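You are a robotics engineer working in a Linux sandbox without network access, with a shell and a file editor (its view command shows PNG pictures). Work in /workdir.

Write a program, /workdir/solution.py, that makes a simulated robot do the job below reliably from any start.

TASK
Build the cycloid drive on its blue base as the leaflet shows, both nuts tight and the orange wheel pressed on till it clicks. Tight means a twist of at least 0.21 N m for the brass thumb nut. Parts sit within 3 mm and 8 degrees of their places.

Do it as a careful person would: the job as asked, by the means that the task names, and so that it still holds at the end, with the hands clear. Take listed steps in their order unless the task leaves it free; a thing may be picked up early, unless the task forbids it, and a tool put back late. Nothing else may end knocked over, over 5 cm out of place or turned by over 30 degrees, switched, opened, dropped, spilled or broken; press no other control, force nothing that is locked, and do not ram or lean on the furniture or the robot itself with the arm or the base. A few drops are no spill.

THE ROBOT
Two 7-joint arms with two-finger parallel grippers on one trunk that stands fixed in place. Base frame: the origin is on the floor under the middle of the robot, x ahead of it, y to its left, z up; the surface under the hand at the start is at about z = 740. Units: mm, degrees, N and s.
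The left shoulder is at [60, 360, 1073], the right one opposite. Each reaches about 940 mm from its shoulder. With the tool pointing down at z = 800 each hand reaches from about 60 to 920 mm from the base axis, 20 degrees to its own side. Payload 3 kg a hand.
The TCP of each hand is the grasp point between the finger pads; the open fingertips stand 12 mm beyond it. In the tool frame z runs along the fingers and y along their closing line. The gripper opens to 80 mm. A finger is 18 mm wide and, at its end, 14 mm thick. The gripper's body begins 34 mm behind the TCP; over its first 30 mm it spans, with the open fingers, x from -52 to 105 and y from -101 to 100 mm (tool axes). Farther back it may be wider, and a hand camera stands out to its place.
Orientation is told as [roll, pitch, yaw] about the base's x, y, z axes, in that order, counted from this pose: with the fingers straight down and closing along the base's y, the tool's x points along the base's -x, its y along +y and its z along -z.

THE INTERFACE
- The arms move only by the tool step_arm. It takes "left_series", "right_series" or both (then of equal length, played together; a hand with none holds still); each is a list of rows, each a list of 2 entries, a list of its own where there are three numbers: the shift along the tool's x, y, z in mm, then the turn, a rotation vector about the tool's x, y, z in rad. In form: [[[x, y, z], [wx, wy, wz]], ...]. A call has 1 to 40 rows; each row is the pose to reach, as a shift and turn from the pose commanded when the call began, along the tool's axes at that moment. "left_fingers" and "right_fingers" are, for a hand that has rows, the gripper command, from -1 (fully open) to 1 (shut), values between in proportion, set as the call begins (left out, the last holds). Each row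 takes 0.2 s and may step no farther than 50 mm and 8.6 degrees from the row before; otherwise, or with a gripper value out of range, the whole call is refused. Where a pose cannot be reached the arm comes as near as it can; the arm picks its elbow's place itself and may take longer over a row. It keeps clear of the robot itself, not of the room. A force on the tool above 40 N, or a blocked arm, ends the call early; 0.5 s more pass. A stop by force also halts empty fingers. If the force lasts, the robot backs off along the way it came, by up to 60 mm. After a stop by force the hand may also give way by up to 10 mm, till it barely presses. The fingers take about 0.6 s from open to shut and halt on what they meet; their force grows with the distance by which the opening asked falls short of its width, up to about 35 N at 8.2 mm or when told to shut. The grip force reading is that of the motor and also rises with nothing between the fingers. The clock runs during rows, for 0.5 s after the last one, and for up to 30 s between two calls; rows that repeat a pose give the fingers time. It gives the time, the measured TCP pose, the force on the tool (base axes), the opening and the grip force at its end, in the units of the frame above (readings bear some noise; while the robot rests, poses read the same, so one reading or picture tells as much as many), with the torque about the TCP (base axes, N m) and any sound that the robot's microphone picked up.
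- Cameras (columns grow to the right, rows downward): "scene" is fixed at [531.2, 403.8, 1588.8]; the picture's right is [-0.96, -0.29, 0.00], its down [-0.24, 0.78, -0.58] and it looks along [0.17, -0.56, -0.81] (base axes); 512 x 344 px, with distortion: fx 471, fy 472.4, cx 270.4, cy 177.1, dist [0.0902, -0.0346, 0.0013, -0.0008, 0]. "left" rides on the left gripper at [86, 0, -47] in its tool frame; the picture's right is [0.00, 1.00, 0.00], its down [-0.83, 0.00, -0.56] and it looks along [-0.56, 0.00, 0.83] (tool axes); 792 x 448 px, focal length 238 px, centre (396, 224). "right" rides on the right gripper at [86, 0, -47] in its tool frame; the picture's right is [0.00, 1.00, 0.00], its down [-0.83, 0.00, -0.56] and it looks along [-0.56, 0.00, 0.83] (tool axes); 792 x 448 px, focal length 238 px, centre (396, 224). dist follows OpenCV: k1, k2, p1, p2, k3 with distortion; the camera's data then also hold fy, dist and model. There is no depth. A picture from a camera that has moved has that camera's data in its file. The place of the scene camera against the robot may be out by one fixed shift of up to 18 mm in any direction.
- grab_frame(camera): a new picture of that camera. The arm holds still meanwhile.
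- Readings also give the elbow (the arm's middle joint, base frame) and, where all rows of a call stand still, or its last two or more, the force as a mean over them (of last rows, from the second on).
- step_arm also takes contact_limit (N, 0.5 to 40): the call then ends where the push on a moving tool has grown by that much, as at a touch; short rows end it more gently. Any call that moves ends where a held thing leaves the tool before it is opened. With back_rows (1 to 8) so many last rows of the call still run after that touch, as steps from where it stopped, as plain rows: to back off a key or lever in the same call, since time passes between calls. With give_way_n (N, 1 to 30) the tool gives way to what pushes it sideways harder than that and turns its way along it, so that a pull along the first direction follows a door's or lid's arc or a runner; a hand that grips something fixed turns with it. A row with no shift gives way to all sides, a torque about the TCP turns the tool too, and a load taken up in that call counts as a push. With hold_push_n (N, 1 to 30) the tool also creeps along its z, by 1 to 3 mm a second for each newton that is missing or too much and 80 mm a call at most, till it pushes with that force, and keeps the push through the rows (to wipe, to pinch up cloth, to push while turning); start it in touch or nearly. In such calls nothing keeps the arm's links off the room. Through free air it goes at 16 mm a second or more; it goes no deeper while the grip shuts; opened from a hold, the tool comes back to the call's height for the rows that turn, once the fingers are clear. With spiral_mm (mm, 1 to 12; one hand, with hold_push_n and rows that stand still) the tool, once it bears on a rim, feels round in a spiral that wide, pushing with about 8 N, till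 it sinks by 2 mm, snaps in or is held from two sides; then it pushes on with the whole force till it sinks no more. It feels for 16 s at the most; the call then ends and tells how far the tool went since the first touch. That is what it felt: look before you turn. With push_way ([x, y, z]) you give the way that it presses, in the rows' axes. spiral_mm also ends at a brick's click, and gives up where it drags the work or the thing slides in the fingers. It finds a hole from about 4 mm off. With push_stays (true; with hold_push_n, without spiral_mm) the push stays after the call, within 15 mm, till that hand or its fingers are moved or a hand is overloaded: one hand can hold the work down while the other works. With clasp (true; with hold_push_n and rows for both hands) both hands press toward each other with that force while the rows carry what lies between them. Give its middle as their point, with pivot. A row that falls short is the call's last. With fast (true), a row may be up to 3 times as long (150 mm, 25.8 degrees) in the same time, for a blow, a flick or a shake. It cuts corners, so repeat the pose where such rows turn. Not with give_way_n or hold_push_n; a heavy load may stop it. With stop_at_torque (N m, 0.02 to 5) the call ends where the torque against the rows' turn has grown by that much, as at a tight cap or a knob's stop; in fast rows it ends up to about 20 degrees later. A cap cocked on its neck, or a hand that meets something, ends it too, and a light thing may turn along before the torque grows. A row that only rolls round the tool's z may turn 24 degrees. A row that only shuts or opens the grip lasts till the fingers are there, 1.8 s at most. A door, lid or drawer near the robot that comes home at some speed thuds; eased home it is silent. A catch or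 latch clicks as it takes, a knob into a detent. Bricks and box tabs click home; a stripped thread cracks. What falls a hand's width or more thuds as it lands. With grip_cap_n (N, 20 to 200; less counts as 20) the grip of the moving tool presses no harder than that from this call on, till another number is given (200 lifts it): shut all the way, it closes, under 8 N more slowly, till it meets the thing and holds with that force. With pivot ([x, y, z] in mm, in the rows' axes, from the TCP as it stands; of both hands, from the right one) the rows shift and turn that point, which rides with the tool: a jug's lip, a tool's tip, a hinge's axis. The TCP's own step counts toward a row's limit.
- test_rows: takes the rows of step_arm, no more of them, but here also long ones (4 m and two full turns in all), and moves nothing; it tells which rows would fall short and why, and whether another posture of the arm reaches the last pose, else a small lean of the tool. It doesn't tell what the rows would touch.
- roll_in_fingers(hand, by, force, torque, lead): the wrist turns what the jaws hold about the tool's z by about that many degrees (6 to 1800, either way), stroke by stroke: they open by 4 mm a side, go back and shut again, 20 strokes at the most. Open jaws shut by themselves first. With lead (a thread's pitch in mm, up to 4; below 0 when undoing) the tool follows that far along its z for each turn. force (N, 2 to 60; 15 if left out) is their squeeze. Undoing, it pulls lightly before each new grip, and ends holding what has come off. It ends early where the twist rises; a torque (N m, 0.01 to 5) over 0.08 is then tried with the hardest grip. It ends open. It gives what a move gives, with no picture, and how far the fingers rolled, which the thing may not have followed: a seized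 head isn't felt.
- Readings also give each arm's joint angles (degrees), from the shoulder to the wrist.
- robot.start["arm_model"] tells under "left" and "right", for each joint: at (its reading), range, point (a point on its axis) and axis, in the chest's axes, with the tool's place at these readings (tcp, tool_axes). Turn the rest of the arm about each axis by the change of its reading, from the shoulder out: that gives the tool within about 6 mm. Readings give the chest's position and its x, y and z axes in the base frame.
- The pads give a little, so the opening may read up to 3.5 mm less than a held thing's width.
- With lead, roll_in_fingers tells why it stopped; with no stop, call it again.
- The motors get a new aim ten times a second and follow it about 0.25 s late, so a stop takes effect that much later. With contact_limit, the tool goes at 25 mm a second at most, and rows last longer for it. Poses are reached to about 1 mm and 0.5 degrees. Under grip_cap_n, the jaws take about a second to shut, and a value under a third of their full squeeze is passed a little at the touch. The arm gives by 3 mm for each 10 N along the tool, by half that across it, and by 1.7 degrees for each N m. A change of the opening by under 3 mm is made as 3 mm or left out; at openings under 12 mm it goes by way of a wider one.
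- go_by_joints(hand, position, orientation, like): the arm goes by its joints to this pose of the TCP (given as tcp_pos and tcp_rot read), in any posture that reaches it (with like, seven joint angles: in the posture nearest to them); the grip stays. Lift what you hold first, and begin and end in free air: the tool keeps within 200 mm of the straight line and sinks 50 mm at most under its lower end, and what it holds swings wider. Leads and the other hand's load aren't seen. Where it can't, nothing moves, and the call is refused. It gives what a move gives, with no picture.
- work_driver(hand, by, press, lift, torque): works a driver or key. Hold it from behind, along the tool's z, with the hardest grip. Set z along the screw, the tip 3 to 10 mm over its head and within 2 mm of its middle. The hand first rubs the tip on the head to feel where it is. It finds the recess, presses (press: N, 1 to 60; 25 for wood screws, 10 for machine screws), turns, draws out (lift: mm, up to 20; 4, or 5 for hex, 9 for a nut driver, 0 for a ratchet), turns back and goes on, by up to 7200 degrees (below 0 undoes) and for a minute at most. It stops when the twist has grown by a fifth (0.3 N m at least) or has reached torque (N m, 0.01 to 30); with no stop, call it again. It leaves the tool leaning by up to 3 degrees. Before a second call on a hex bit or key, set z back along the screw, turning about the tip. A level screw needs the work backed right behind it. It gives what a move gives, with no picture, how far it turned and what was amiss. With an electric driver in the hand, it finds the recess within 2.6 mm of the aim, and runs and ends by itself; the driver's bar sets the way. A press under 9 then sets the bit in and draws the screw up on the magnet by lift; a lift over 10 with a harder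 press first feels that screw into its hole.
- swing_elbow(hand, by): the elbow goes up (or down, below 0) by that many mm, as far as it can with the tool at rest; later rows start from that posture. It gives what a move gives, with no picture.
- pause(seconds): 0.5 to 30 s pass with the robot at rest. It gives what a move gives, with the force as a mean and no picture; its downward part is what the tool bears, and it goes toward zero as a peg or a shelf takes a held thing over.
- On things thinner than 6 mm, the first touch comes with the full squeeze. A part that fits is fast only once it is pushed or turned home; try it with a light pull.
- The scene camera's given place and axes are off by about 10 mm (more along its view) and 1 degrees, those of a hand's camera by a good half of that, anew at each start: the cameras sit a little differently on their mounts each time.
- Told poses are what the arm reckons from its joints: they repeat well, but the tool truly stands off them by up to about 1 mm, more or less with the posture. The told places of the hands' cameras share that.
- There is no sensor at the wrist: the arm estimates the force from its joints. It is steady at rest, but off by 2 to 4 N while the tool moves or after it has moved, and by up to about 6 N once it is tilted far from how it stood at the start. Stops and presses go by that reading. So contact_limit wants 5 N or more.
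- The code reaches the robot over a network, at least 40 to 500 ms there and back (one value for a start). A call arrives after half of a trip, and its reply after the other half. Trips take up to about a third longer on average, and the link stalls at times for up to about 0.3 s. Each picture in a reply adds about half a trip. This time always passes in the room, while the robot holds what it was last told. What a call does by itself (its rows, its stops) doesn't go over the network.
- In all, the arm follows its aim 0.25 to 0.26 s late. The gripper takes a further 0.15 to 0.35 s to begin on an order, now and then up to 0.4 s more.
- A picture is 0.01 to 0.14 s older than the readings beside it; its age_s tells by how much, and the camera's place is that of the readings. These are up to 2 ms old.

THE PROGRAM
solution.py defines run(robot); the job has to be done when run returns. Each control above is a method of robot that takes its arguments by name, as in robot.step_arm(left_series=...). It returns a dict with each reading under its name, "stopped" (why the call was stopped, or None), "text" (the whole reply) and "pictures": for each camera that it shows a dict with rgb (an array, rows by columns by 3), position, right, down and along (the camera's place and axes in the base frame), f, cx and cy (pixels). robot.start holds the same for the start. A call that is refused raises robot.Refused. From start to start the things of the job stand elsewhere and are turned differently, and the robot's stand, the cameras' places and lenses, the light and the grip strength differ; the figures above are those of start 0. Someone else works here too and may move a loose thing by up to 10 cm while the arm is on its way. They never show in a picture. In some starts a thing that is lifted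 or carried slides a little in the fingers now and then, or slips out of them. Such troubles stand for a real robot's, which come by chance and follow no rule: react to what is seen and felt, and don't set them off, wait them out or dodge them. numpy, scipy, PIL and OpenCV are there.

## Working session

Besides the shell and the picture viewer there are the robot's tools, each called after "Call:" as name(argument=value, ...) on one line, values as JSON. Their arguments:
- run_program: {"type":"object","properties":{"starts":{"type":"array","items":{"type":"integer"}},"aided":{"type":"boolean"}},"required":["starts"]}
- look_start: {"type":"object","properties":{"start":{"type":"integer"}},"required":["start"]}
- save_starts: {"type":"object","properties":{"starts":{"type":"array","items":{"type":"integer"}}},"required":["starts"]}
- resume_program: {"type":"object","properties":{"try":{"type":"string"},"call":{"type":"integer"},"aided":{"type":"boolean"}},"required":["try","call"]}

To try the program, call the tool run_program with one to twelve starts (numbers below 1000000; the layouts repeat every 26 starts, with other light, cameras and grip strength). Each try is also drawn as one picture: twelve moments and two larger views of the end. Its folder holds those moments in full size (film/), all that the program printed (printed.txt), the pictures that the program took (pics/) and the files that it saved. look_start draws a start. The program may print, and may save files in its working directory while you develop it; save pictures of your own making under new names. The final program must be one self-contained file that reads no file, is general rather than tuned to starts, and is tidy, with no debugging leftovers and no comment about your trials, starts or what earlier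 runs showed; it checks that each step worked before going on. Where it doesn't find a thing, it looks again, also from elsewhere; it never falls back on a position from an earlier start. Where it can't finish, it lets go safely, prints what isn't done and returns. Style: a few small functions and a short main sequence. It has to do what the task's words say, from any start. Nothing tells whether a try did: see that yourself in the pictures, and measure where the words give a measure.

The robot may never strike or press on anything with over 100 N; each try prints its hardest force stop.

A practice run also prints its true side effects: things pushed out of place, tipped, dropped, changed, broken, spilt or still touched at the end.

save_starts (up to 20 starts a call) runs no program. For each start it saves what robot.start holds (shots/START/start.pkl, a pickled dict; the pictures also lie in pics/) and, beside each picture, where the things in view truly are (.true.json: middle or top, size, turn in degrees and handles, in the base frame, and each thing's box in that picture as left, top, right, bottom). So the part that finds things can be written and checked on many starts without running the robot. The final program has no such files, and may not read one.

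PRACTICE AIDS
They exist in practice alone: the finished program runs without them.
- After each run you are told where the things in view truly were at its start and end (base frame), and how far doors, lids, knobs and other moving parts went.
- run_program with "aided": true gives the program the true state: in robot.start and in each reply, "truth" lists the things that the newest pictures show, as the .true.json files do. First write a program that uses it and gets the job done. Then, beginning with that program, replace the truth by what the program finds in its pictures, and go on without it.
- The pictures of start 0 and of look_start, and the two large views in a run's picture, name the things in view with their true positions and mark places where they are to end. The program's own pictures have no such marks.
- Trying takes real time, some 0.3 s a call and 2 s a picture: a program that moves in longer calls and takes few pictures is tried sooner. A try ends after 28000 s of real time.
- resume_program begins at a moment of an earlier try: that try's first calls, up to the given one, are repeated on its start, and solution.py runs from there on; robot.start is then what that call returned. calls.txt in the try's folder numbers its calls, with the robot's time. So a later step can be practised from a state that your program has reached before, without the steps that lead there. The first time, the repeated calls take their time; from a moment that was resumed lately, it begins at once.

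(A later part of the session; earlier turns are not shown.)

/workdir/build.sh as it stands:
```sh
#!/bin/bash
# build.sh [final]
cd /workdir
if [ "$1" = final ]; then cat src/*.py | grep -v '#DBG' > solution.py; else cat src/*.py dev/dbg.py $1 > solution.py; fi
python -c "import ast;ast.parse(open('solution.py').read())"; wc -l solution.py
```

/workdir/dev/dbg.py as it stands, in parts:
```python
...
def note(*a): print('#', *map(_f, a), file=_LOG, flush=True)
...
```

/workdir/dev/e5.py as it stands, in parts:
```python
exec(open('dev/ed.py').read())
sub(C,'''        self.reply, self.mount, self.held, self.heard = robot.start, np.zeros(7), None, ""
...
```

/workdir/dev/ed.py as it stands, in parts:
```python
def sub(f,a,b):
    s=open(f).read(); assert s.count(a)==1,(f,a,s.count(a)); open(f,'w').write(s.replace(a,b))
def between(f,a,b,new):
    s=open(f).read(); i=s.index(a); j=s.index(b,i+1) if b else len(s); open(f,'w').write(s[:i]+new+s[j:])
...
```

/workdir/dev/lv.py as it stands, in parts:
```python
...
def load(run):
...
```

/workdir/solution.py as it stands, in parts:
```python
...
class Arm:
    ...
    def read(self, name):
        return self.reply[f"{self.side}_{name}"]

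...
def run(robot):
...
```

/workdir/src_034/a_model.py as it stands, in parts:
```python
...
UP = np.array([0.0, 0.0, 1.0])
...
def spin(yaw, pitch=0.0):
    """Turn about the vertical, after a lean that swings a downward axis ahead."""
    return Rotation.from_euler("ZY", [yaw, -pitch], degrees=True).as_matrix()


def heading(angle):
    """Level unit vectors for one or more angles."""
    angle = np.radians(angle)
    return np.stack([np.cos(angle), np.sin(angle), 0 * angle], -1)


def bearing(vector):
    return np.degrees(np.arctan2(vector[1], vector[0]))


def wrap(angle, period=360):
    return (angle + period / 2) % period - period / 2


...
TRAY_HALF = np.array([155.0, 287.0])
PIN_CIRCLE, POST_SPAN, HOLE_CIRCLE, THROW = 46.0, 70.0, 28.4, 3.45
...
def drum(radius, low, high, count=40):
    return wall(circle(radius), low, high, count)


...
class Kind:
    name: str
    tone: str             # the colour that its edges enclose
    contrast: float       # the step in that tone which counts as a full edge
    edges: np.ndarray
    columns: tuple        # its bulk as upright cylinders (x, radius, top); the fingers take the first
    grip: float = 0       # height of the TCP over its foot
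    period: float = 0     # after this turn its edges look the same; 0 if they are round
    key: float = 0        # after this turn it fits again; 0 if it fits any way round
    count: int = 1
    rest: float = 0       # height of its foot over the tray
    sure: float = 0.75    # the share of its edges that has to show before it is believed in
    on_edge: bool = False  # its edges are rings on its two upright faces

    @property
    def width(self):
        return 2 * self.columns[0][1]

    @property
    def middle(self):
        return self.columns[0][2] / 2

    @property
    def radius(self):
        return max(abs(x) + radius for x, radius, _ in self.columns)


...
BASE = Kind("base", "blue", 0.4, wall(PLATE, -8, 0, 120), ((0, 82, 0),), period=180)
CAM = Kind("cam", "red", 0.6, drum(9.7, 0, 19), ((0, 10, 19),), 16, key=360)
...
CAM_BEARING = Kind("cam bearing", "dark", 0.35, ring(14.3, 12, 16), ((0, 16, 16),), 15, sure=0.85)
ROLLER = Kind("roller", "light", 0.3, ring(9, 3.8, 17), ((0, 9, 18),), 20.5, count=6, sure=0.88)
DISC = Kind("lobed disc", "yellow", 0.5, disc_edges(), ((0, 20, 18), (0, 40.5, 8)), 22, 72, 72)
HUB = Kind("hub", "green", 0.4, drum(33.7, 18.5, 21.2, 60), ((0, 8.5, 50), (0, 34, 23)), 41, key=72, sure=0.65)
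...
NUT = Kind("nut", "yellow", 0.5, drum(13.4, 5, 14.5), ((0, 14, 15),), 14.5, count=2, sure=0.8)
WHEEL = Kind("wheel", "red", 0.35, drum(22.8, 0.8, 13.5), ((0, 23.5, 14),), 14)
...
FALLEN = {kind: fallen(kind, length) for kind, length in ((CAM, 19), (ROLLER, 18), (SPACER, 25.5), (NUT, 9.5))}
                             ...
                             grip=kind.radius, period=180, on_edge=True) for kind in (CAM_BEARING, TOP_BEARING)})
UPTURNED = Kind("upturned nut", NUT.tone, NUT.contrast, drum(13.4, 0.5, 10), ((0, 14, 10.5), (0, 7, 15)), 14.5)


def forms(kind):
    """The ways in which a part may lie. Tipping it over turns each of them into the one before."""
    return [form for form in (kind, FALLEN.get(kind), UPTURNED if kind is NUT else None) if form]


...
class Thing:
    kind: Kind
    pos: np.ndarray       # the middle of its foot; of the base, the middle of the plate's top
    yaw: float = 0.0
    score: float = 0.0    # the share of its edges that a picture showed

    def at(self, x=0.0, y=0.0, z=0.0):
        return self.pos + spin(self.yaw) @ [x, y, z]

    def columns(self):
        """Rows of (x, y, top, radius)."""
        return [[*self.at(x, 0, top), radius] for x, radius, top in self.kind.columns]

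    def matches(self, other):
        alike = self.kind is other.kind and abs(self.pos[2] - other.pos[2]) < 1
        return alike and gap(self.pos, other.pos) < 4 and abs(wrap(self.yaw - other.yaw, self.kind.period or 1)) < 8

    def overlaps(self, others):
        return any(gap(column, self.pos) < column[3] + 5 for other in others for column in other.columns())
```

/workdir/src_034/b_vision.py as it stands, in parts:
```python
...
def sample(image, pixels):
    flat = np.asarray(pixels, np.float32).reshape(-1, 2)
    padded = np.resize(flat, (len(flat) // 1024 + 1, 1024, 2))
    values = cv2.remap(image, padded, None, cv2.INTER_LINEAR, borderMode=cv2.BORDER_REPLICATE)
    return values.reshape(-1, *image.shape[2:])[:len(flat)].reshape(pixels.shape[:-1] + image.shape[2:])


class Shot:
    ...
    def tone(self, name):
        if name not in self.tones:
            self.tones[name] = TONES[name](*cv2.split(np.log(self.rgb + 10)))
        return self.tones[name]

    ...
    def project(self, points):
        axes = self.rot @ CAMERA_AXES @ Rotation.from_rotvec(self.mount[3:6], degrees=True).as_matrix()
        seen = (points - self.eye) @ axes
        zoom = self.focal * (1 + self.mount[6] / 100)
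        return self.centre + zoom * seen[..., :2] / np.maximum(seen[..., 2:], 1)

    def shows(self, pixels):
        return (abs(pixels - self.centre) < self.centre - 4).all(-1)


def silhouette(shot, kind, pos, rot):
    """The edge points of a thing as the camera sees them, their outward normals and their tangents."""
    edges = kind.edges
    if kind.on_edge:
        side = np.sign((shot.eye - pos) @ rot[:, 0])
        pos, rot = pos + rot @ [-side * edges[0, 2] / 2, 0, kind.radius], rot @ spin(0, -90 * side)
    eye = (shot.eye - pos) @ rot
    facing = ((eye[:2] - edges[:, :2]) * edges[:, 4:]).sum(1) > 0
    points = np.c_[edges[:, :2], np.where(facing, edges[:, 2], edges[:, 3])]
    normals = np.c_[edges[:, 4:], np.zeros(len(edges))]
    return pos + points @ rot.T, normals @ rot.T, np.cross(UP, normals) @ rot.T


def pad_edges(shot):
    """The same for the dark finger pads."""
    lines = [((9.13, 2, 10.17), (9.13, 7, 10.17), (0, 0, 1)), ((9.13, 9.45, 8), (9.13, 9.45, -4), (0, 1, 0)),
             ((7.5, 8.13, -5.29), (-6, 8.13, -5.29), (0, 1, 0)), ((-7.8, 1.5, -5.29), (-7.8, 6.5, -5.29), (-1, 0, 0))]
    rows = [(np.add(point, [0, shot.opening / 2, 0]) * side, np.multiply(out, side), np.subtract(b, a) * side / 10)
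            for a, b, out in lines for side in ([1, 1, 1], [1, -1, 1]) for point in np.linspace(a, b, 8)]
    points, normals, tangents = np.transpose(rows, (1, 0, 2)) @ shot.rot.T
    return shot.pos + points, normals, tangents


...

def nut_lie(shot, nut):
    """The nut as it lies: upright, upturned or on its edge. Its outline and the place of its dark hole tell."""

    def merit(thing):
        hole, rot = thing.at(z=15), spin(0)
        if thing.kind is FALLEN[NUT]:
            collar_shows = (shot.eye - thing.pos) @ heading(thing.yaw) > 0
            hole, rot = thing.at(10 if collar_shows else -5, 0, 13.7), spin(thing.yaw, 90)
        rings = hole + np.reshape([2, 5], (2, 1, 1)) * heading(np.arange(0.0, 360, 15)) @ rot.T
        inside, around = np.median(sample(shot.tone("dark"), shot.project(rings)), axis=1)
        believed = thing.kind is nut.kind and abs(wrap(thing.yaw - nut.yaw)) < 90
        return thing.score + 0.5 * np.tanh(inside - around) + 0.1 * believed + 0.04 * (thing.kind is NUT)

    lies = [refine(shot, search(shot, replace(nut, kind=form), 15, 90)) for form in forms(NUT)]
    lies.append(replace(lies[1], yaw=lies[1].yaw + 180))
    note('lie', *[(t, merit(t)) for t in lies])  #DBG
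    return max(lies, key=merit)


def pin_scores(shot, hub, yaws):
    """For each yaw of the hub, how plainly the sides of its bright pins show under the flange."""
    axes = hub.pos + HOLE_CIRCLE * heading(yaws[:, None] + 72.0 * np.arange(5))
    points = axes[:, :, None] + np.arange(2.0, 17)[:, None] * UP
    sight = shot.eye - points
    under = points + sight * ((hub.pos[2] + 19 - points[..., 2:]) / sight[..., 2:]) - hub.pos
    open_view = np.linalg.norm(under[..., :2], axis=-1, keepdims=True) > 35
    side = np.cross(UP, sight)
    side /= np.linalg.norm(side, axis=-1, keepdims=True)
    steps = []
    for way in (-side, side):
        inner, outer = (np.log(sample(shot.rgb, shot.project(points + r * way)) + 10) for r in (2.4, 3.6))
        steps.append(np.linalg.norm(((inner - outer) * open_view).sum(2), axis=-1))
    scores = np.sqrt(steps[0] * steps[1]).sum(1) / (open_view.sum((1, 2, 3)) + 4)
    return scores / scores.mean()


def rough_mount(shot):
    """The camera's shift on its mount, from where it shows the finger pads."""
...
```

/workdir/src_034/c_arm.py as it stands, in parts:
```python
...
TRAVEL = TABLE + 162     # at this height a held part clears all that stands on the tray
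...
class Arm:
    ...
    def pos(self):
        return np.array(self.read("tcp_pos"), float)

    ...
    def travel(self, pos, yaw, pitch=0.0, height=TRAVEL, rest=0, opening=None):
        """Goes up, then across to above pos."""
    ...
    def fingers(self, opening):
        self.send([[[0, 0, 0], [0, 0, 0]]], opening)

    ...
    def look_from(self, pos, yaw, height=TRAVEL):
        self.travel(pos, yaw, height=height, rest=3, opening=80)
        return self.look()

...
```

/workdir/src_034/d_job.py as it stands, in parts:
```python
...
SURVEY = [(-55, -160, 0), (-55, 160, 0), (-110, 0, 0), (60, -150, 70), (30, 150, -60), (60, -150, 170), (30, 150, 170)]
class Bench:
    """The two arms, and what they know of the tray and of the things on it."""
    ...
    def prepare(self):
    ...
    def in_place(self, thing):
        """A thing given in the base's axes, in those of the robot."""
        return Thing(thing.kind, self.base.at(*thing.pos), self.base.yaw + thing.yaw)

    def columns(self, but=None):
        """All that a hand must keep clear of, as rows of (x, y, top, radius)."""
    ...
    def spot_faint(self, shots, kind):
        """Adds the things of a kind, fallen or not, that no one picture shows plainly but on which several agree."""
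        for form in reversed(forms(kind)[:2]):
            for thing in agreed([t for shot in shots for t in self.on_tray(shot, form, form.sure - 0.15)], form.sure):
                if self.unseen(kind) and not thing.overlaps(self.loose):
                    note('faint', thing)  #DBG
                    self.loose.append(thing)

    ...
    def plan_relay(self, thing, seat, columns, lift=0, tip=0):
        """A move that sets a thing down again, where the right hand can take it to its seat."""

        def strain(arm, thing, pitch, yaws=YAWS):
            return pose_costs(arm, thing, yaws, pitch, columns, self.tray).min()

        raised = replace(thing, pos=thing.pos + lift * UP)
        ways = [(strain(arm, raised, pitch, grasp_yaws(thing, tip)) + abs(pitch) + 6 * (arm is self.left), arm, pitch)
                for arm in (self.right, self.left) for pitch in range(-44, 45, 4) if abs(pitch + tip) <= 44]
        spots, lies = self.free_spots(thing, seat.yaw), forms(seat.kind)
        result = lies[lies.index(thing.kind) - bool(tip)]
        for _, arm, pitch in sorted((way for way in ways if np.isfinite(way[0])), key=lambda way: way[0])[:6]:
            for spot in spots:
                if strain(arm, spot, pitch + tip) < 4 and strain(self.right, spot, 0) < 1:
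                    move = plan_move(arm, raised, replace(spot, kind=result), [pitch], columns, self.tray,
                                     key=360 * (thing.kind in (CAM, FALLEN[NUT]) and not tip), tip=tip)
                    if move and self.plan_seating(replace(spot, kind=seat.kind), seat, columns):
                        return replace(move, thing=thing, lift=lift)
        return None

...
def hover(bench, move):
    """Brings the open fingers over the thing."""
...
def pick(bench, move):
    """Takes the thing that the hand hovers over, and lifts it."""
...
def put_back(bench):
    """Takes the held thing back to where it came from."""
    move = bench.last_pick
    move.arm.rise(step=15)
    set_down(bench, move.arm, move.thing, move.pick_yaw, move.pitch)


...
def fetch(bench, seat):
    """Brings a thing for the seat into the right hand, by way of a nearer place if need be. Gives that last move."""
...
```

```bash
cd /workdir; python - <<'E'
from PIL import Image
import numpy as np
def im(r,n,box): return Image.open(f'runs/{r}/pics/{n}_right.png').convert('RGB').crop(box).resize((426,426),Image.BICUBIC)
b=(246,110,546,410)
I=[im('034_start118',257,b),im('034_start118',263,(420,60,720,360)),im('034_start118',269,(300,0,600,300)),im('034_start126',295,b),im('034_start126',299,(420,60,720,360)),im('034_start126',305,(300,0,600,300))]
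o=Image.new('RGB',(1278,852))
for i,x in enumerate(I): o.paste(x,(i%3*426,i//3*426))
o.save('pics/a.png')
E
sed -n 233,257p runs/034_start126/calls.txt | tr '\n' ';'; grep -n "left the fingers\|hub" -A0 runs/026_start82/printed.txt; grep -n "MOUNT hub" -A32 runs/026_start82/log.txt | cut -c1-190
```

```text
233 448.0 s step_arm;234 449.7 s step_arm;235 450.1 s grab_frame;236 452.5 s step_arm;237 454.8 s step_arm;238 456.3 s step_arm;239 457.9 s step_arm;240 459.4 s step_arm;241 460.7 s step_arm;242 462.7 s step_arm;243 463.1 s grab_frame;244 466.9 s step_arm;245 467.3 s grab_frame;246 470.6 s step_arm;247 472.3 s step_arm;248 472.7 s grab_frame;249 475.1 s step_arm;250 477.4 s step_arm;251 478.9 s step_arm;252 480.5 s step_arm;253 480.9 s grab_frame;254 482.6 s step_arm;255 484.1 s step_arm;256 486.1 s step_arm;257 486.5 s grab_frame;7:Trying again: the hub left the fingers.
436:# MOUNT hub [0. 0. 2.]
437-# plan right <hub [ 805.27 -424.5   745.81] 0.0 s0.88> [ 790.22 -175.18  798.01] 0 -34.96 0.00 1.21 0 0
438-318 552.2 r move 5 {'fast': 1, 'fingers': 0.32} [804.9, -423.7, 902.3] [0.2, 0.1, -34.7] F [-0.5, 0.6, -0.4] Tz -0.06 o 27.5 0.0 
439-319 553.8 r move 4  [805.2, -424.6, 849.0] [0.1, -0.1, -35.0] F [1.1, 0.2, -0.4] Tz 0.07 o 27.5 0.1 
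440-320 shot 75 look_closely 
441-# close <hub [ 804.75 -424.49  745.81] 0.0 s0.94> [-0.52  0.01 -0.  ]
442-321 556.1 r move 4  [804.6, -424.3, 813.9] [0.1, 0.0, -35.0] F [1.0, -1.6, 0.5] Tz 0.09 o 27.5 0.0 
443-322 558.3 r move 7 {'contact': 9} [804.2, -424.2, 786.4] [0.1, -0.1, -35.0] F [2.0, -1.3, 1.3] Tz 0.01 o 27.5 0.0 
444-323 559.7 r take 1 {'fingers': 1.0} [804.2, -424.1, 786.3] [0.1, 0.0, -35.0] F [1.2, -1.1, 0.9] Tz 0.03 o 15.7 44.6 
445-324 561.0 r move 3  [803.9, -424.3, 827.0] [0.1, 0.0, -35.0] F [1.6, 0.0, -2.2] Tz 0.13 o 15.7 44.1 
446-325 shot 76 pick ('TRUE', 'hub', [(array([ 0.55, -0.31, -0.51]), [68.0, 66.0, 50.0], -23.0)], np.float64(0.0))
447-# pins 31.50 3.12
448-326 562.8 r move 3  [804.6, -424.3, 901.0] [0.0, 0.1, -35.0] F [-0.1, -0.4, -2.0] Tz -0.04 o 15.7 44.6 
449-327 565.6 r move 10  [790.3, -174.9, 901.7] [0.0, 0.0, -0.2] F [-0.4, -0.9, 0.1] Tz 0.14 o 15.7 44.6 
450-328 shot 77 insert ('TRUE', 'hub', [(array([ 0.03, -0.1 , -0.21]), [68.0, 66.0, 50.0], 12.0)], np.float64(66.3))
451-# hold <hub [ 790.55 -174.96  860.22] 66.3 s0.59> [-0.43 -0.05 -0.99] 0.00
452-# base <base [ 789.73 -175.19  795.73] 0.0 s0.69> [-0.48 -0.01 -0.28]
453-329 568.2 r move 5  [789.8, -175.0, 880.2] [0.0, 0.1, -16.2] F [-0.1, 0.6, -0.4] Tz -0.02 o 15.7 43.9 
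454-# DROP hub descent [ 0.23 -0.01 41.69]
455-330 569.4 r move 1 {'fingers': 0.28} [789.8, -175.0, 880.3] [0.0, 0.1, -16.2] F [-0.2, 0.7, -0.1] Tz -0.03 o 28.8 0.1 
456-332 shot 78 move 
457-# LIES [([-0.0, 0.0, 31.0], 0)]
458-333 573.0 r release 1 {'fingers': 0.38} [789.8, -175.0, 880.3] [0.0, 0.1, -16.2] F [-0.1, 0.7, -0.2] Tz -0.03 o 25.0 0.1 
459-334 574.1 r move 1  [789.5, -175.2, 902.0] [0.0, 0.1, -16.2] F [1.8, -0.9, -0.4] Tz -0.02 o 25.0 0.1 
460-335 shot 79 seated 
461-# base <base [ 789.72 -175.21  796.05] -0.1 s0.67> [-0.01 -0.02  0.13]
462-# seated <hub [ 789.74 -175.14  804.05] 34.9 s0.95> [0.01 0.07 6.09] 0.00
463-336 576.1 r move 3 {'fast': 1} [765.0, -175.0, 902.0] [0.0, 0.1, 0.1] F [0.0, 0.2, -1.0] Tz 0.1 o 25.0 0.1 
464-337 shot 80 seated 
465-# base <base [ 789.66 -175.35  795.99] -0.1 s0.64> [-0.06 -0.14  0.03]
466-# seated <hub [ 789.71 -175.13  803.84] 34.8 s0.85> [0.05 0.22 5.86] 0.00
467-338 578.8 r move 6 {'fast': 1} [781.3, -199.3, 902.4] [0.1, 0.2, 69.8] F [0.7, 0.0, -0.7] Tz 0.26 o 25.0 0.0 
468-339 shot 81 seated 
--
475:# MOUNT hub [0. 0. 2.]
476-# plan None
477-342 584.9 r move 7 {'fast': 1, 'fingers': -1.0} [681.1, -335.3, 902.6] [-0.2, -0.2, -0.1] F [-0.8, 0.0, -0.4] Tz 0.15 o 79.7 0.1 
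478-343 shot 83 look_from 
479-# new <bridge [ 639.85 -175.74  755.81] -89.8 s0.95> <wheel [ 685.64 -415.15  745.81] 0.0 s0.91> <top bearing [ 717.13 -290.33  745.81] 0.0 s0.97> <nut [711.42  -9.69 745.81] 0.0 s0.88>
480-344 588.5 r move 9 {'fast': 1, 'fingers': -1.0} [679.8, -15.1, 902.0] [0.1, 0.2, 0.2] F [1.1, -0.9, -0.6] Tz 0.05 o 79.7 0.1 
481-345 shot 84 look_from 
482-# new <nut [630.18  -0.16 745.81] 0.0 s0.96> <spacer [734.64  12.87 745.81] 0.0 s1.00> <spacer [734.64  64.75 745.81] 0.0 s1.00>
483-346 591.8 r move 6 {'fast': 1, 'fingers': -1.0} [625.7, -175.0, 902.3] [0.1, 0.2, 0.2] F [1.2, 0.6, -0.3] Tz -0.15 o 79.7 0.2 
484-347 shot 85 look_from 
485-348 595.6 r move 7 {'fast': 1, 'fingers': -1.0} [795.6, -326.1, 902.4] [0.0, 0.2, 70.1] F [1.1, 0.3, 0.0] Tz 0.09 o 79.7 0.0 
486-349 shot 86 look_from 
487-350 599.3 r move 10 {'fast': 1, 'fingers': -1.0} [765.8, -23.4, 902.2] [0.0, 0.0, -59.9] F [1.3, -1.0, -1.1] Tz -0.2 o 79.7 0.0 
488-351 shot 87 look_from 
489-352 604.1 r move 15 {'fast': 1, 'fingers': -1.0} [796.0, -325.1, 901.4] [-0.1, 0.1, 169.9] F [1.3, -0.5, -1.9] Tz 0.0 o 79.7 0.0 
490-353 shot 88 look_from 
491-354 607.5 r move 9 {'fast': 1, 'fingers': -1.0} [765.0, -24.3, 902.1] [-0.1, 0.1, 169.9] F [0.4, -1.7, -1.5] Tz 0.15 o 79.7 0.0 
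492-355 shot 89 look_from 
493-356 612.0 r move 12 {'fast': 1, 'fingers': -1.0} [775.2, -175.1, 901.9] [0.1, -0.1, 0.0] F [0.6, 0.1, -1.4] Tz 0.0 o 79.7 0.1 
494-357 shot 90 look_from 
495-358 614.6 r move 7 {'fast': 1, 'fingers': -1.0} [785.0, -160.8, 902.5] [-0.2, -0.1, -69.8] F [-0.4, -0.7, 0.8] Tz -0.09 o 79.7 0.1 
496-359 shot 91 look_from 
497-360 617.8 r move 10 {'fast': 1, 'fingers': -1.0} [784.7, -189.0, 902.1] [0.2, 0.0, 69.7] F [-1.2, 0.6, 1.1] Tz 0.07 o 79.7 0.1 
498-361 shot 92 look_from 
499-362 620.6 r move 8 {'fast': 1, 'fingers': -1.0} [803.8, -180.4, 902.2] [0.1, 0.1, 160.3] F [0.6, 0.5, -0.5] Tz -0.03 o 79.7 0.1 
500-363 shot 93 look_from 
501-# base <base [ 789.67 -175.35  796.17] -0.0 s0.64> [-0.23 -0.49  0.06]
502-# agreed <hub [ 789.97 -176.39  805.12] 0.0 s0.90> 3.18 <hub [ 788.98 -175.28  805.12] 0.0 s0.87> 3.17 <hub [ 789.89 -173.97  805.12] 0.0 s0.83> 3.14
503-# clear right <hub [ 789.97 -176.39  805.12] 0.0 s0.90> [ 797.07 -325.72  745.81] 0 36.00 36.00 3.92 0 0
504-364 625.8 r move 7 {'fast': 1, 'fingers': 0.32} [790.2, -176.4, 901.9] [-0.1, -0.3, 35.8] F [1.5, 0.4, -0.4] Tz 0.04 o 26.6 0.0 
505-365 627.2 r move 3  [789.8, -176.4, 908.1] [0.0, -0.2, 36.0] F [0.6, 0.3, -1.0] Tz 0.02 o 26.6 0.0 
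506-366 628.7 r move 4  [789.7, -176.3, 873.2] [0.0, -0.2, 36.0] F [-0.9, -0.3, 0.3] Tz 0.09 o 26.6 0.0 
507-367 630.9 r move 7 {'contact': 9} [789.6, -176.3, 846.3] [0.0, 0.3, 36.0] F [-0.1, -0.3, 1.0] Tz -0.11 o 26.6 0.0 
--
529:# MOUNT hub [0. 0. 2.]
530-# plan None
531-386 658.1 r move 5 {'fast': 1, 'fingers': -1.0} [680.8, -335.1, 901.6] [0.0, -0.2, -0.1] F [1.5, 0.6, -0.5] Tz -0.01 o 79.4 0.0 
532-387 shot 96 look_from 
533-# new <bridge [ 639.94 -175.86  755.81] -89.9 s0.94> <hub [ 797.5  -325.14  745.81] 0.0 s0.91> <wheel [ 685.81 -415.21  745.81] 0.0 s0.90> <top bearing [ 717.26 -290.34  745.81] 0.0 s0.9
534-388 661.8 r move 9 {'fast': 1, 'fingers': -1.0} [681.0, -14.6, 902.2] [0.0, -0.2, -0.1] F [0.4, -0.1, -1.2] Tz -0.02 o 79.4 0.1 
535-389 shot 97 look_from 
536-# new <nut [630.53  -0.68 745.81] 0.0 s0.98> <spacer [734.66  12.49 745.81] 0.0 s1.00> <spacer [734.64  64.4  745.81] 0.0 s1.00>
537-# plan right <hub [ 797.5  -325.14  745.81] 0.0 s0.91> [ 789.67 -175.35  798.12] 0 -34.90 0.00 1.40 0 0
538-390 665.2 r move 6 {'fast': 1, 'fingers': 0.32} [797.5, -325.0, 902.1] [0.1, 0.4, -35.0] F [0.5, -1.0, 0.3] Tz 0.16 o 26.6 0.0 
539-391 666.8 r move 4  [797.5, -325.5, 848.6] [0.0, 0.3, -34.9] F [-0.1, -0.8, -1.2] Tz 0.01 o 26.6 0.0 
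540-392 shot 98 look_closely 
541-# close <hub [ 797.07 -324.88  745.81] 0.0 s0.99> [-0.43  0.27 -0.  ]
542-393 669.4 r move 4  [796.5, -324.9, 813.3] [0.0, 0.3, -34.9] F [0.9, -1.8, 0.9] Tz 0.05 o 26.6 0.1 
543-394 671.5 r move 7 {'contact': 9} [797.1, -324.6, 787.0] [-0.2, -0.2, -34.9] F [0.8, -1.1, 0.3] Tz 0.0 o 26.6 0.1 
544-395 672.9 r take 1 {'fingers': 1.0} [797.1, -324.7, 787.1] [-0.1, -0.2, -34.9] F [0.9, -1.6, 0.5] Tz -0.03 o 16.0 44.5 
545-396 674.3 r move 3  [796.7, -324.7, 827.1] [-0.2, -0.2, -34.9] F [-0.3, -0.6, -1.3] Tz 0.01 o 16.0 44.5 
546-397 shot 99 pick ('TRUE', 'hub', [(array([ 1.24, -0.26,  0.19]), [68.0, 66.0, 50.0], -12.0)], np.float64(0.0))
547-# pins 42.50 4.66
548-398 676.1 r move 3  [796.4, -325.1, 901.5] [0.0, 0.1, -34.9] F [1.2, -1.0, -1.7] Tz 0.06 o 16.0 44.1 
549-399 678.3 r move 7  [790.0, -175.2, 902.3] [0.1, -0.1, 0.0] F [1.5, -2.1, -1.8] Tz 0.12 o 16.0 43.7 
550-400 shot 100 insert ('TRUE', 'hub', [(array([-0.07,  0.2 , -0.01]), [68.0, 66.0, 50.0], 23.0)], np.float64(77.4))
551-# hold <hub [ 789.91 -175.21  860.61] 77.4 s0.60> [-0.17 -0.01 -0.4 ] 0.00
552-# base <base [ 789.88 -175.17  795.8 ] 0.1 s0.68> [ 0.21  0.18 -0.32]
553-401 681.2 r move 7  [790.1, -175.5, 862.5] [0.0, 0.1, 29.4] F [0.6, -0.3, 0.3] Tz 0.05 o 16.0 43.9 
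554-402 683.4 r move 7 {'contact': 8} [790.2, -175.4, 838.7] [0.0, 0.1, 29.9] F [0.5, -0.9, 3.0] Tz 0.23 o 16.0 43.9 
555-# insert 0 -0.62 [ 0.38 -0.19 -0.62]
556-403 685.1 r release 1 {'fingers': 0.38} [790.2, -175.2, 838.0] [0.0, 0.0, 29.9] F [0.4, -1.5, 1.4] Tz 0.22 o 25.0 0.1 
557-404 686.7 r move 4  [790.1, -175.5, 901.8] [0.0, 0.0, 29.8] F [0.1, -1.5, -0.5] Tz 0.1 o 25.0 0.0 
558-405 shot 101 seated 
559-# base <base [ 790.15 -175.86  796.13] -0.1 s0.75> [ 0.27 -0.69  0.11]
560-# seated <hub [ 790.24 -175.68  799.03] 34.9 s0.93> [0.09 0.18 0.97] 0.00
561-# MOUNT spacer [ 0. 70.  0.]
```

View /workdir/pics/a.png

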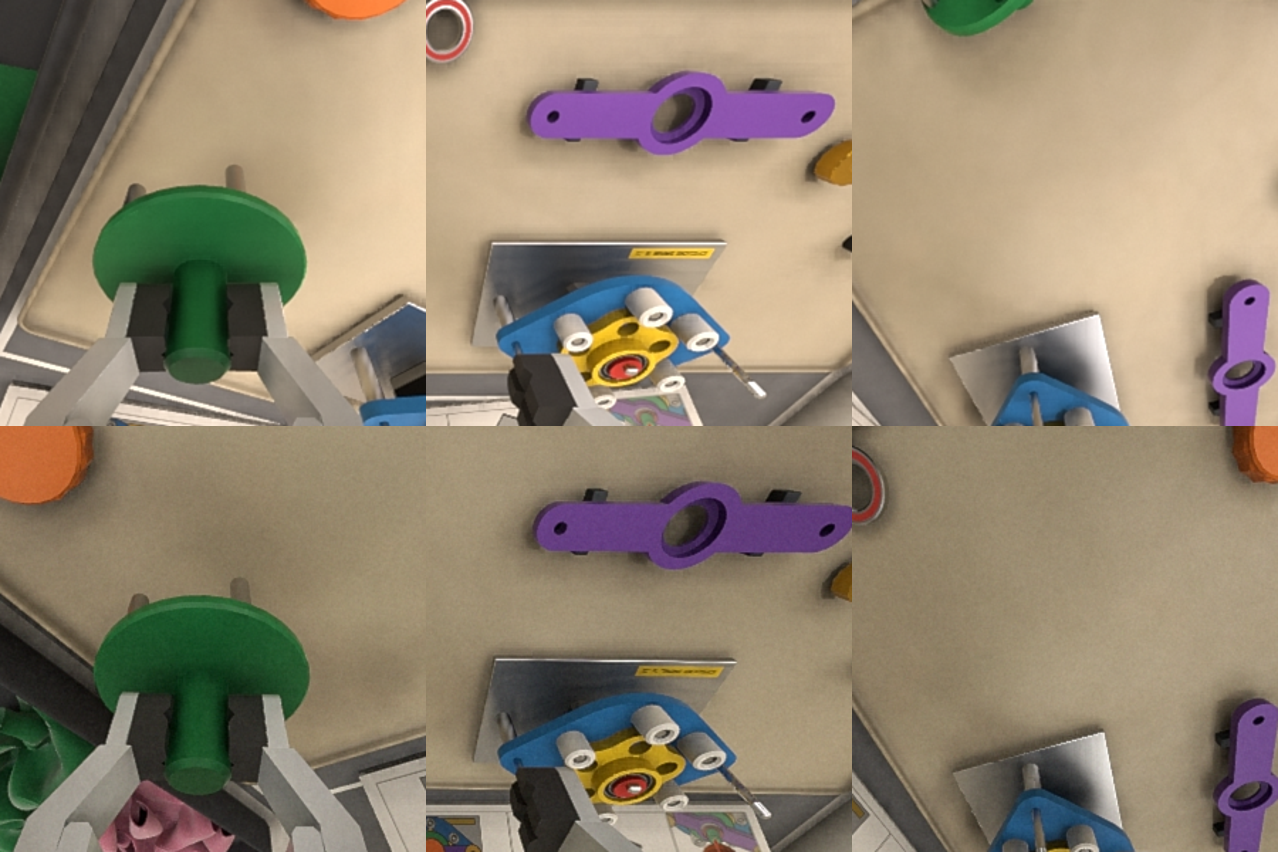

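```bash
cd /workdir; python - <<'E'
import glob,re,os
n=0;seen=set()
for f in sorted(glob.glob('runs/*/printed.txt')):
    d=os.path.dirname(f); s=open(d+'/solution.py').read() if os.path.exists(d+'/solution.py') else ''
    t=open(f).read(); run=d.split('/')[1]
    forced='DROP' in s or 'PLAY' in s
    if int(run[:3])<12 or forced: continue
    n+=1; seen.add(run.split('start')[1])
    ev=re.findall(r'the ([\w ]+) left the fingers',t)
    if ev: print(run,ev,'BUILT' if 'is built' in t else 'fail')
print(n,len(seen))
E
```

```text
016_start0 ['top bearing'] BUILT
022_start48 ['nut'] BUILT
024_start76 ['cam'] fail
027_start112 ['nut', 'nut'] fail
027_start114 ['nut'] BUILT
034_start118 ['hub'] fail
034_start126 ['hub', 'hub'] fail
85 68
```

```bash
cd /workdir; python - <<'E'
from PIL import Image
import glob
o=Image.new('RGB',(1280,640))
def crop(f,c,s=200): return Image.open(f).convert('RGB').crop((c[0]-s//2,c[1]-s//2,c[0]+s//2,c[1]+s//2)).resize((320,320),Image.BICUBIC)
exec(open('dev/lv.py').read())
import json
k=0
for r,ns,p in(('034_start118',(263,267,273,282),(743,-454,769)),('034_start126',(299,303,310,305),(695,-427,767))):
    for n in ns:
        j=json.load(open(f'runs/{r}/pics/{n}_right.json')); v=np.array(p)-j['position']; z=v@j['along']; c=(int(j['cx']+j['f']*(v@j['right'])/z),int(j['cy']+j['f']*(v@j['down'])/z))
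        o.paste(crop(f'runs/{r}/pics/{n}_right.png',c,160),(k%4*320,k//4*320)); k+=1
o.save('pics/a.png')
E
```

```text
(no output)
```

View /workdir/pics/a.png

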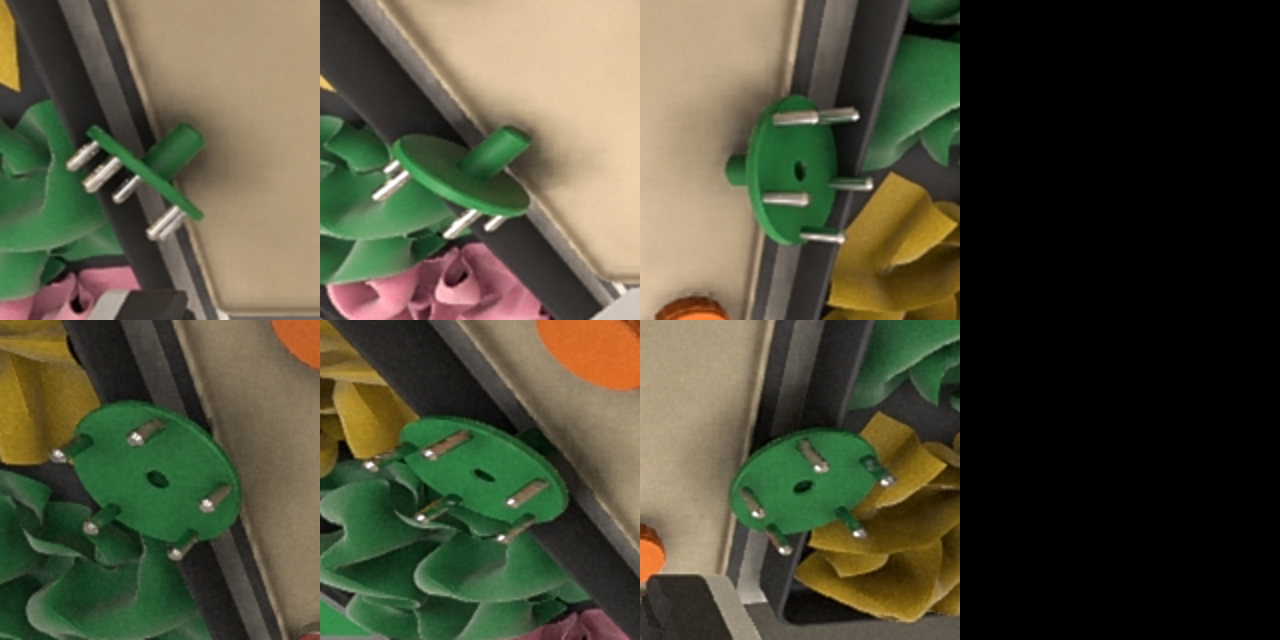

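```bash
cd /workdir; python - <<'E'
exec(open('dev/ed.py').read())
sub(A,'''    return Rotation.from_euler("ZY", [yaw, -pitch], degrees=True).as_matrix()''','''    return Rotation.from_euler("ZY", np.transpose([yaw, -pitch]), degrees=True).as_matrix()''')
sub(A,'''((0, 14, 10.5), (0, 7, 15)), 14.5)
''','''((0, 14, 10.5), (0, 7, 15)), 14.5)
# These may come to lie at any tilt. Their edges are a rim about its middle, which lies one radius over their foot.
TUMBLED = {kind: Kind(f"tumbled {kind.name}", kind.tone, kind.contrast, drum(radius - 0.5, -half, half, 24),
                      ((0, radius, 2 * radius),), radius, sure=0.45)
           for kind, radius, half in ((HUB, 34, 1.4), (WHEEL, 23.5, 6.3))}
''')
sub(A,'''(kind, FALLEN.get(kind), UPTURNED if kind is NUT else None) if form]''','''(kind, FALLEN.get(kind), UPTURNED if kind is NUT else TUMBLED.get(kind)) if form]''')
sub(A,'''    score: float = 0.0    # the share of its edges that a picture showed
''','''    score: float = 0.0    # the share of its edges that a picture showed
    tilt: float = 0.0     # of a tumbled thing: how far its top leans toward -x
''')
between(B,'''    eye = (shot.eye - pos) @ rot
''','''

def pad_edges''','''    pos, back = pos[..., None, :], np.swapaxes(rot, -1, -2)
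    eye = (shot.eye - pos) @ rot
    facing = ((eye[..., :2] - edges[:, :2]) * edges[:, 4:]).sum(-1) * eye[..., 2] > 0
    points = edges[:, :3] * [1, 1, 0] + np.where(facing, edges[:, 2], edges[:, 3])[..., None] * UP
    normals = np.c_[edges[:, 4:], np.zeros(len(edges))]
    return pos + points @ back, normals @ back, np.cross(UP, normals) @ back
''')
E
grep -n "def silhouette" -A18 src/b_vision.py; cat dev/ed.py
cat > dev/t57.py <<'E'
exec(open('/workdir/dev/lv.py').read())
import json
def final_shots(run):
    F=[f for f in sorted(glob.glob(f'runs/{run}/pics/*_right.png'),key=lambda f:int(f.split('/')[-1].split('_')[0])) if '/000_' not in f]
    out=[]
    for f in F:
        j=json.load(open(f[:-3]+'json')); j['rgb']=np.array(Image.open(f).convert('RGB'))
        out.append((f,j))
    return out
print(final_shots('034_start118')[0][1].keys())
E
python dev/t57.py
```

```text
55:def silhouette(shot, kind, pos, rot):
56-    """The edge points of a thing as the camera sees them, their outward normals and their tangents."""
57-    edges = kind.edges
58-    if kind.on_edge:
59-        side = np.sign((shot.eye - pos) @ rot[:, 0])
60-        pos, rot = pos + rot @ [-side * edges[0, 2] / 2, 0, kind.radius], rot @ spin(0, -90 * side)
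61-    pos, back = pos[..., None, :], np.swapaxes(rot, -1, -2)
62-    eye = (shot.eye - pos) @ rot
63-    facing = ((eye[..., :2] - edges[:, :2]) * edges[:, 4:]).sum(-1) * eye[..., 2] > 0
64-    points = edges[:, :3] * [1, 1, 0] + np.where(facing, edges[:, 2], edges[:, 3])[..., None] * UP
65-    normals = np.c_[edges[:, 4:], np.zeros(len(edges))]
66-    return pos + points @ back, normals @ back, np.cross(UP, normals) @ back
67-
68-
69-def pad_edges(shot):
70-    """The same for the dark finger pads."""
71-    lines = [((9.13, 2, 10.17), (9.13, 7, 10.17), (0, 0, 1)), ((9.13, 9.45, 8), (9.13, 9.45, -4), (0, 1, 0)),
72-             ((7.5, 8.13, -5.29), (-6, 8.13, -5.29), (0, 1, 0)), ((-7.8, 1.5, -5.29), (-7.8, 6.5, -5.29), (-1, 0, 0))]
73-    rows = [(np.add(point, [0, shot.opening / 2, 0]) * side, np.multiply(out, side), np.subtract(b, a) * side / 10)
def sub(f,a,b):
    s=open(f).read(); assert s.count(a)==1,(f,a,s.count(a)); open(f,'w').write(s.replace(a,b))
def between(f,a,b,new):
    s=open(f).read(); i=s.index(a); j=s.index(b,i+1) if b else len(s); open(f,'w').write(s[:i]+new+s[j:])
A,B,C,D=('/workdir/src/'+n for n in ('a_model.py','b_vision.py','c_arm.py','d_job.py'))
dict_keys(['position', 'right', 'down', 'along', 'f', 'cx', 'cy', 'age_s', 'rgb'])
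```

```bash
cd /workdir; python - <<'E'
exec(open('dev/ed.py').read())
sub(B,'''def nut_lie(shot, nut):''','''def hole_shows(shot, centre, rot, radius):
    """How much darker than its surround a hole about the z axis of rot shows."""
    rings = centre + radius * np.reshape([0.6, 1.6], (2, 1, 1)) * heading(np.arange(0.0, 360, 15)) @ rot.T
    inside, around = np.median(sample(shot.tone("dark"), shot.project(rings)), axis=1)
    return np.tanh(inside - around)


def nut_lie(shot, nut):''')
between(B,'''        rings = hole + np''','''        believed''','')
sub(B,"0.5 * np.tanh(inside - around) + 0.1 * believed","0.5 * hole_shows(shot, hole, rot, 3.2) + 0.1 * believed")
sub(B,'''def pin_scores(''','''def rim_scores(shot, kind, poses, reach):
    """For each pose (middle, yaw, tilt) of a tumbled thing, how plainly its rim shows within reach mm."""
    points, normals, _ = silhouette(shot, kind, poses[:, :3], spin(*poses[:, 3:].T))
    inner, outer = (shot.project(points + side * reach * normals) for side in (-1, 1))
    rise = (sample(shot.tone(kind.tone), inner) - sample(shot.tone(kind.tone), outer)) * shot.shows(inner)
    return np.tanh(rise / kind.contrast).mean(1)


def find_tumbled(shots, kind, centre, half):
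    """A thing at any tilt within half (x, y) of centre, from its rim and the hole in its underside; or None."""
    places = centre + np.mgrid[-half[0]:half[0]:4, -half[1]:half[1]:4, 6:110:4].reshape(3, -1).T
    views = [(shot, shot.project(places)) for shot in shots]
    votes = sum(np.sign(sample(shot.tone(kind.tone), pixels) - 0.35) * shot.shows(pixels) for shot, pixels in views)
    if votes.max() < 2:
        return None
    rng = np.random.default_rng(0)
    poses = np.c_[rng.choice(places[votes > 1], 20000), rng.uniform(0, [360, 90], (20000, 2))]
    for reach in (8, 6, 5, 4, 3, 2, 1.5, 1.5):
        scores = np.array([rim_scores(shot, kind, poses, reach) for shot in shots])
        best = np.argsort(-scores.sum(0))[:100]
        middle, (yaw, tilt), score = poses[best[0], :3], poses[best[0], 3:], np.sort(scores[:, best[0]])[-3:].mean()
        poses = np.repeat(poses[best], 30, 0) + reach * rng.normal(0, [0.4, 0.4, 0.4, 1.5, 1], (3000, 5))
    rot, upward = spin(yaw, tilt), 0
    for shot in shots:
        facing = (shot.eye - middle) @ rot[:, 2] / np.linalg.norm(shot.eye - middle)
        hole = hole_shows(shot, middle + np.sign(facing) * kind.edges[0, 3] * rot[:, 2], rot, BORE[kind])
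        note('  hole', facing, hole, rim_scores(shot, kind, np.r_[middle, yaw, tilt][None], 1.5)[0])  #DBG
        upward += facing * (0.2 - hole) * shot.shows(shot.project(middle))
    top = np.sign(upward) * rot[:, 2]
    foot = np.r_[middle[:2], max(middle[2], centre[2] + 14.5) - kind.radius]
    thing = Thing(kind, foot, bearing(-top), score, np.degrees(np.arccos(top[2])))
    note('tumbled', thing, middle, thing.tilt, upward)  #DBG
    return thing if score > kind.sure else None


def pin_scores(''')
sub(A,'''(WHEEL, 23.5, 6.3))}
''','''(WHEEL, 23.5, 6.3))}
BORE = {TUMBLED[HUB]: 4, TUMBLED[WHEEL]: 8.5}
''')
E
cat > dev/x8.py <<'E'


# ---- data: hub and wheel lying anyhow
def tell(tag, kind):
    note(tag, [(x['centre'], x['tilt'], x['yaw']) for x in _N[1] or [] if kind.name in x['name']])
def views(bench, kind):
    arm = bench.right
    shots = [arm.look_from(bench.tray.at(x, y), yaw) for x, y, yaw in SURVEY]
    t = find_tumbled(shots, TUMBLED[kind], bench.tray.pos, TRAY_HALF + 30); tell('LIES', kind)
    if t:
        shots = [arm.look_from(t.pos + 20 * heading(yaw), yaw) for yaw in (-60, 30, 120)]
        find_tumbled(shots, TUMBLED[kind], np.r_[t.pos[:2], bench.tray.pos[2]], (40, 40)); tell('LIES', kind)
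def build(bench):
    bench.prepare(); arm = bench.right
    note('PLAY hub'); views(bench, HUB); note('PLAY wheel'); views(bench, WHEEL)
    seat = Thing(WHEEL, np.array([0, 0, 42.]))
    for k in range(2):
        bench.loose = []
        move = fetch(bench, seat); put_back(bench); thing = bench.loose[-1]
        move = bench.plan_relay(thing, bench.in_place(seat), bench.columns(thing), tip=80) or bench.plan_relay(thing, bench.in_place(seat), bench.columns(thing), tip=-80)
        hover(bench, move); pick(bench, move)
        move.arm.travel(move.goal.pos, move.place_yaw, move.pitch + move.tip * 1.4); move.arm.move(move.goal.at(z=75))
        move.arm.held = None; move.arm.fingers(65); arm.robot.pause(seconds=3); _N[0] += 1; move.arm.rise()
        note('PLAY wheel'); views(bench, WHEEL)
E
sed -i 's/result = lies\[lies.index(thing.kind) - bool(tip)\]/result = lies[lies.index(thing.kind) - bool(tip)]/' src/d_job.py
sed -i 's/for form in reversed(forms(kind)\[:2\]):/for form in filter(None, (FALLEN.get(kind), kind)):/' src/d_job.py
./build.sh dev/x8.py
```

```text
1350 solution.py
```

Call:
resume_program(try="runs/034_start118", call=226, aided=true)

```text
start 118: the program ran to its end; ended at 359 s after 8 calls; force stops 0; side effects: none; picture: runs/035_start118/film.png
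truly, at the start (base frame, mm): ring roller middle [845.0, 65.0, 755.0], turned -90.0 degrees; ring roller middle [845.0, 13.0, 755.0], turned -90.0 degrees; ring roller middle [845.0, -39.0, 755.0], turned -90.0 degrees; ring roller middle [793.0, 65.0, 755.0], turned -90.0 degrees; ring roller middle [793.0, 13.0, 755.0], turned -90.0 degrees; ring roller middle [793.0, -39.0, 755.0], turned -90.0 degrees; bridge spacer middle [735.0, 65.0, 759.0], turned -90.0 degrees; bridge spacer middle [735.0, 13.0, 759.0], turned -90.0 degrees; eccentric cam middle [735.0, -39.0, 755.0], turned -90.0 degrees; cam bearing middle [635.0, 60.0, 754.0], turned 180.0 degrees; lobed disc middle [818.0, -376.0, 755.0], turned -75.0 degrees; output hub middle [717.0, -417.0, 771.0], turned -9.0 degrees; bearing bridge middle [640.0, -175.0, 760.0], turned -90.0 degrees; top bearing middle [600.0, -307.0, 751.0], turned 140.0 degrees; brass thumb nut middle [630.0, 0.0, 753.0], turned 180.0 degrees; brass thumb nut middle [670.0, -50.0, 753.0], turned 180.0 degrees
truly, at the end (base frame, mm): ring roller middle [744.0, -176.0, 805.0], turned -62.0 degrees; ring roller middle [767.0, -215.0, 805.0], turned -32.0 degrees; ring roller middle [767.0, -136.0, 805.0], turned 142.0 degrees; ring roller middle [813.0, -215.0, 805.0], turned -103.0 degrees; ring roller middle [813.0, -135.0, 805.0], turned 30.0 degrees; ring roller middle [836.0, -175.0, 805.0], turned -132.0 degrees; bridge spacer middle [735.0, 65.0, 759.0], turned -90.0 degrees; bridge spacer middle [735.0, 13.0, 759.0], turned -90.0 degrees; eccentric cam middle [793.0, -176.0, 805.0], turned -100.0 degrees; cam bearing middle [794.0, -176.0, 804.0], turned 111.0 degrees; lobed disc middle [794.0, -179.0, 805.0],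 turned -14.0 degrees; output hub middle [743.0, -454.0, 769.0], turned 11.0 degrees; bearing bridge middle [640.0, -175.0, 760.0], turned -90.0 degrees; top bearing middle [600.0, -307.0, 751.0], turned 140.0 degrees; brass thumb nut middle [630.0, 0.0, 753.0], turned 180.0 degrees; brass thumb nut middle [670.0, -50.0, 753.0], turned 180.0 degrees
Stopped: the base is not to be seen. Not done: bridge, lobed disc, hub, wheel, top bearing, cam, nut, cam bearing, roller, spacer.
```

```bash
cd /workdir; cat > dev/resumed.py <<'E'


# ---- taking up a run after the disc
def take_up(bench):
    arm = bench.right; shot = arm.look_from(np.array([640., -180]), 0, TRAVEL + 100)
    T = [x for x in _N[1] if 'roller' in x['name']]
    c = np.mean([x['centre'] for x in T], 0) if len(T) == 6 else np.array([790, -175, 0.])
    arm.mount = shot.mount = rough_mount(shot)
    def find_base(self): self.base = Thing(BASE, np.r_[c[:2], 796], 0.); return shot
    Bench.find_base = find_base
    _fit = fit_mount
    globals()['fit_mount'] = lambda *a: (lambda m, b: (m, replace(b, score=b.score + .3)))(*_fit(*a))
    disc = next(x for x in _N[1] if 'disc' in x['name'])
    bench.built = [Thing(CAM, np.zeros(3)), Thing(CAM_BEARING, np.zeros(3)), *[Thing(ROLLER, PIN_CIRCLE * heading(60. * k)) for k in range(6)], Thing(DISC, np.array([3.4, 0, 0]), wrap(disc['yaw'] - 90 + 72, 72))]
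    return bench.built[-1]
E
sed -i 's/^    bench.prepare(); arm = bench.right$/    take_up(bench); bench.prepare(); arm = bench.right/' dev/x8.py; cat dev/resumed.py dev/x8.py > dev/tmp.py; ./build.sh dev/tmp.py
```

```text
1365 solution.py
```

Call:
resume_program(try="runs/034_start118", call=226, aided=true)

```text
start 118: the program crashed; ended at 488 s after 87 calls; force stops 0; side effects: none; picture: runs/036_start118/film.png
truly, at the start (base frame, mm): ring roller middle [845.0, 65.0, 755.0], turned -90.0 degrees; ring roller middle [845.0, 13.0, 755.0], turned -90.0 degrees; ring roller middle [845.0, -39.0, 755.0], turned -90.0 degrees; ring roller middle [793.0, 65.0, 755.0], turned -90.0 degrees; ring roller middle [793.0, 13.0, 755.0], turned -90.0 degrees; ring roller middle [793.0, -39.0, 755.0], turned -90.0 degrees; bridge spacer middle [735.0, 65.0, 759.0], turned -90.0 degrees; bridge spacer middle [735.0, 13.0, 759.0], turned -90.0 degrees; eccentric cam middle [735.0, -39.0, 755.0], turned -90.0 degrees; cam bearing middle [635.0, 60.0, 754.0], turned 180.0 degrees; lobed disc middle [818.0, -376.0, 755.0], turned -75.0 degrees; output hub middle [717.0, -417.0, 771.0], turned -9.0 degrees; bearing bridge middle [640.0, -175.0, 760.0], turned -90.0 degrees; top bearing middle [600.0, -307.0, 751.0], turned 140.0 degrees; brass thumb nut middle [630.0, 0.0, 753.0], turned 180.0 degrees; brass thumb nut middle [670.0, -50.0, 753.0], turned 180.0 degrees
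truly, at the end (base frame, mm): ring roller middle [744.0, -176.0, 805.0], turned -62.0 degrees; ring roller middle [767.0, -215.0, 805.0], turned -32.0 degrees; ring roller middle [767.0, -136.0, 805.0], turned 142.0 degrees; ring roller middle [813.0, -215.0, 805.0], turned -103.0 degrees; ring roller middle [813.0, -135.0, 805.0], turned 30.0 degrees; ring roller middle [836.0, -175.0, 805.0], turned -132.0 degrees; bridge spacer middle [735.0, 65.0, 759.0], turned -90.0 degrees; bridge spacer middle [735.0, 13.0, 759.0], turned -90.0 degrees; eccentric cam middle [793.0, -176.0, 805.0], turned -100.0 degrees; cam bearing middle [794.0, -176.0, 804.0], turned 111.0 degrees; lobed disc middle [794.0, -179.0, 805.0], turned -14.0 degrees; output hub middle [743.0, -454.0, 769.0], turned 10.0 degrees; bearing bridge middle [640.0, -175.0, 760.0], turned -90.0 degrees; top bearing middle [600.0, -307.0, 751.0], turned 140.0 degrees; brass thumb nut middle [630.0, 0.0, 753.0], turned 180.0 degrees; brass thumb nut middle [670.0, -50.0, 753.0], turned 180.0 degrees
Traceback (most recent call last):
  File "solution.py", line 1326, in run
    _run(Spy())
    ~~~~^^^^^^^
  File "solution.py", line 1282, in run
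    build(bench)
    ~~~~~^^^^^^^
  File "solution.py", line 1362, in build
    hover(bench, move); pick(bench, move)
    ~~~~~^^^^^^^^^^^^^
  File "solution.py", line 967, in hover
    arm, thing = bench.arm(move.arm), move.thing
                           ^^^^^^^^
AttributeError: 'NoneType' object has no attribute 'arm'
```

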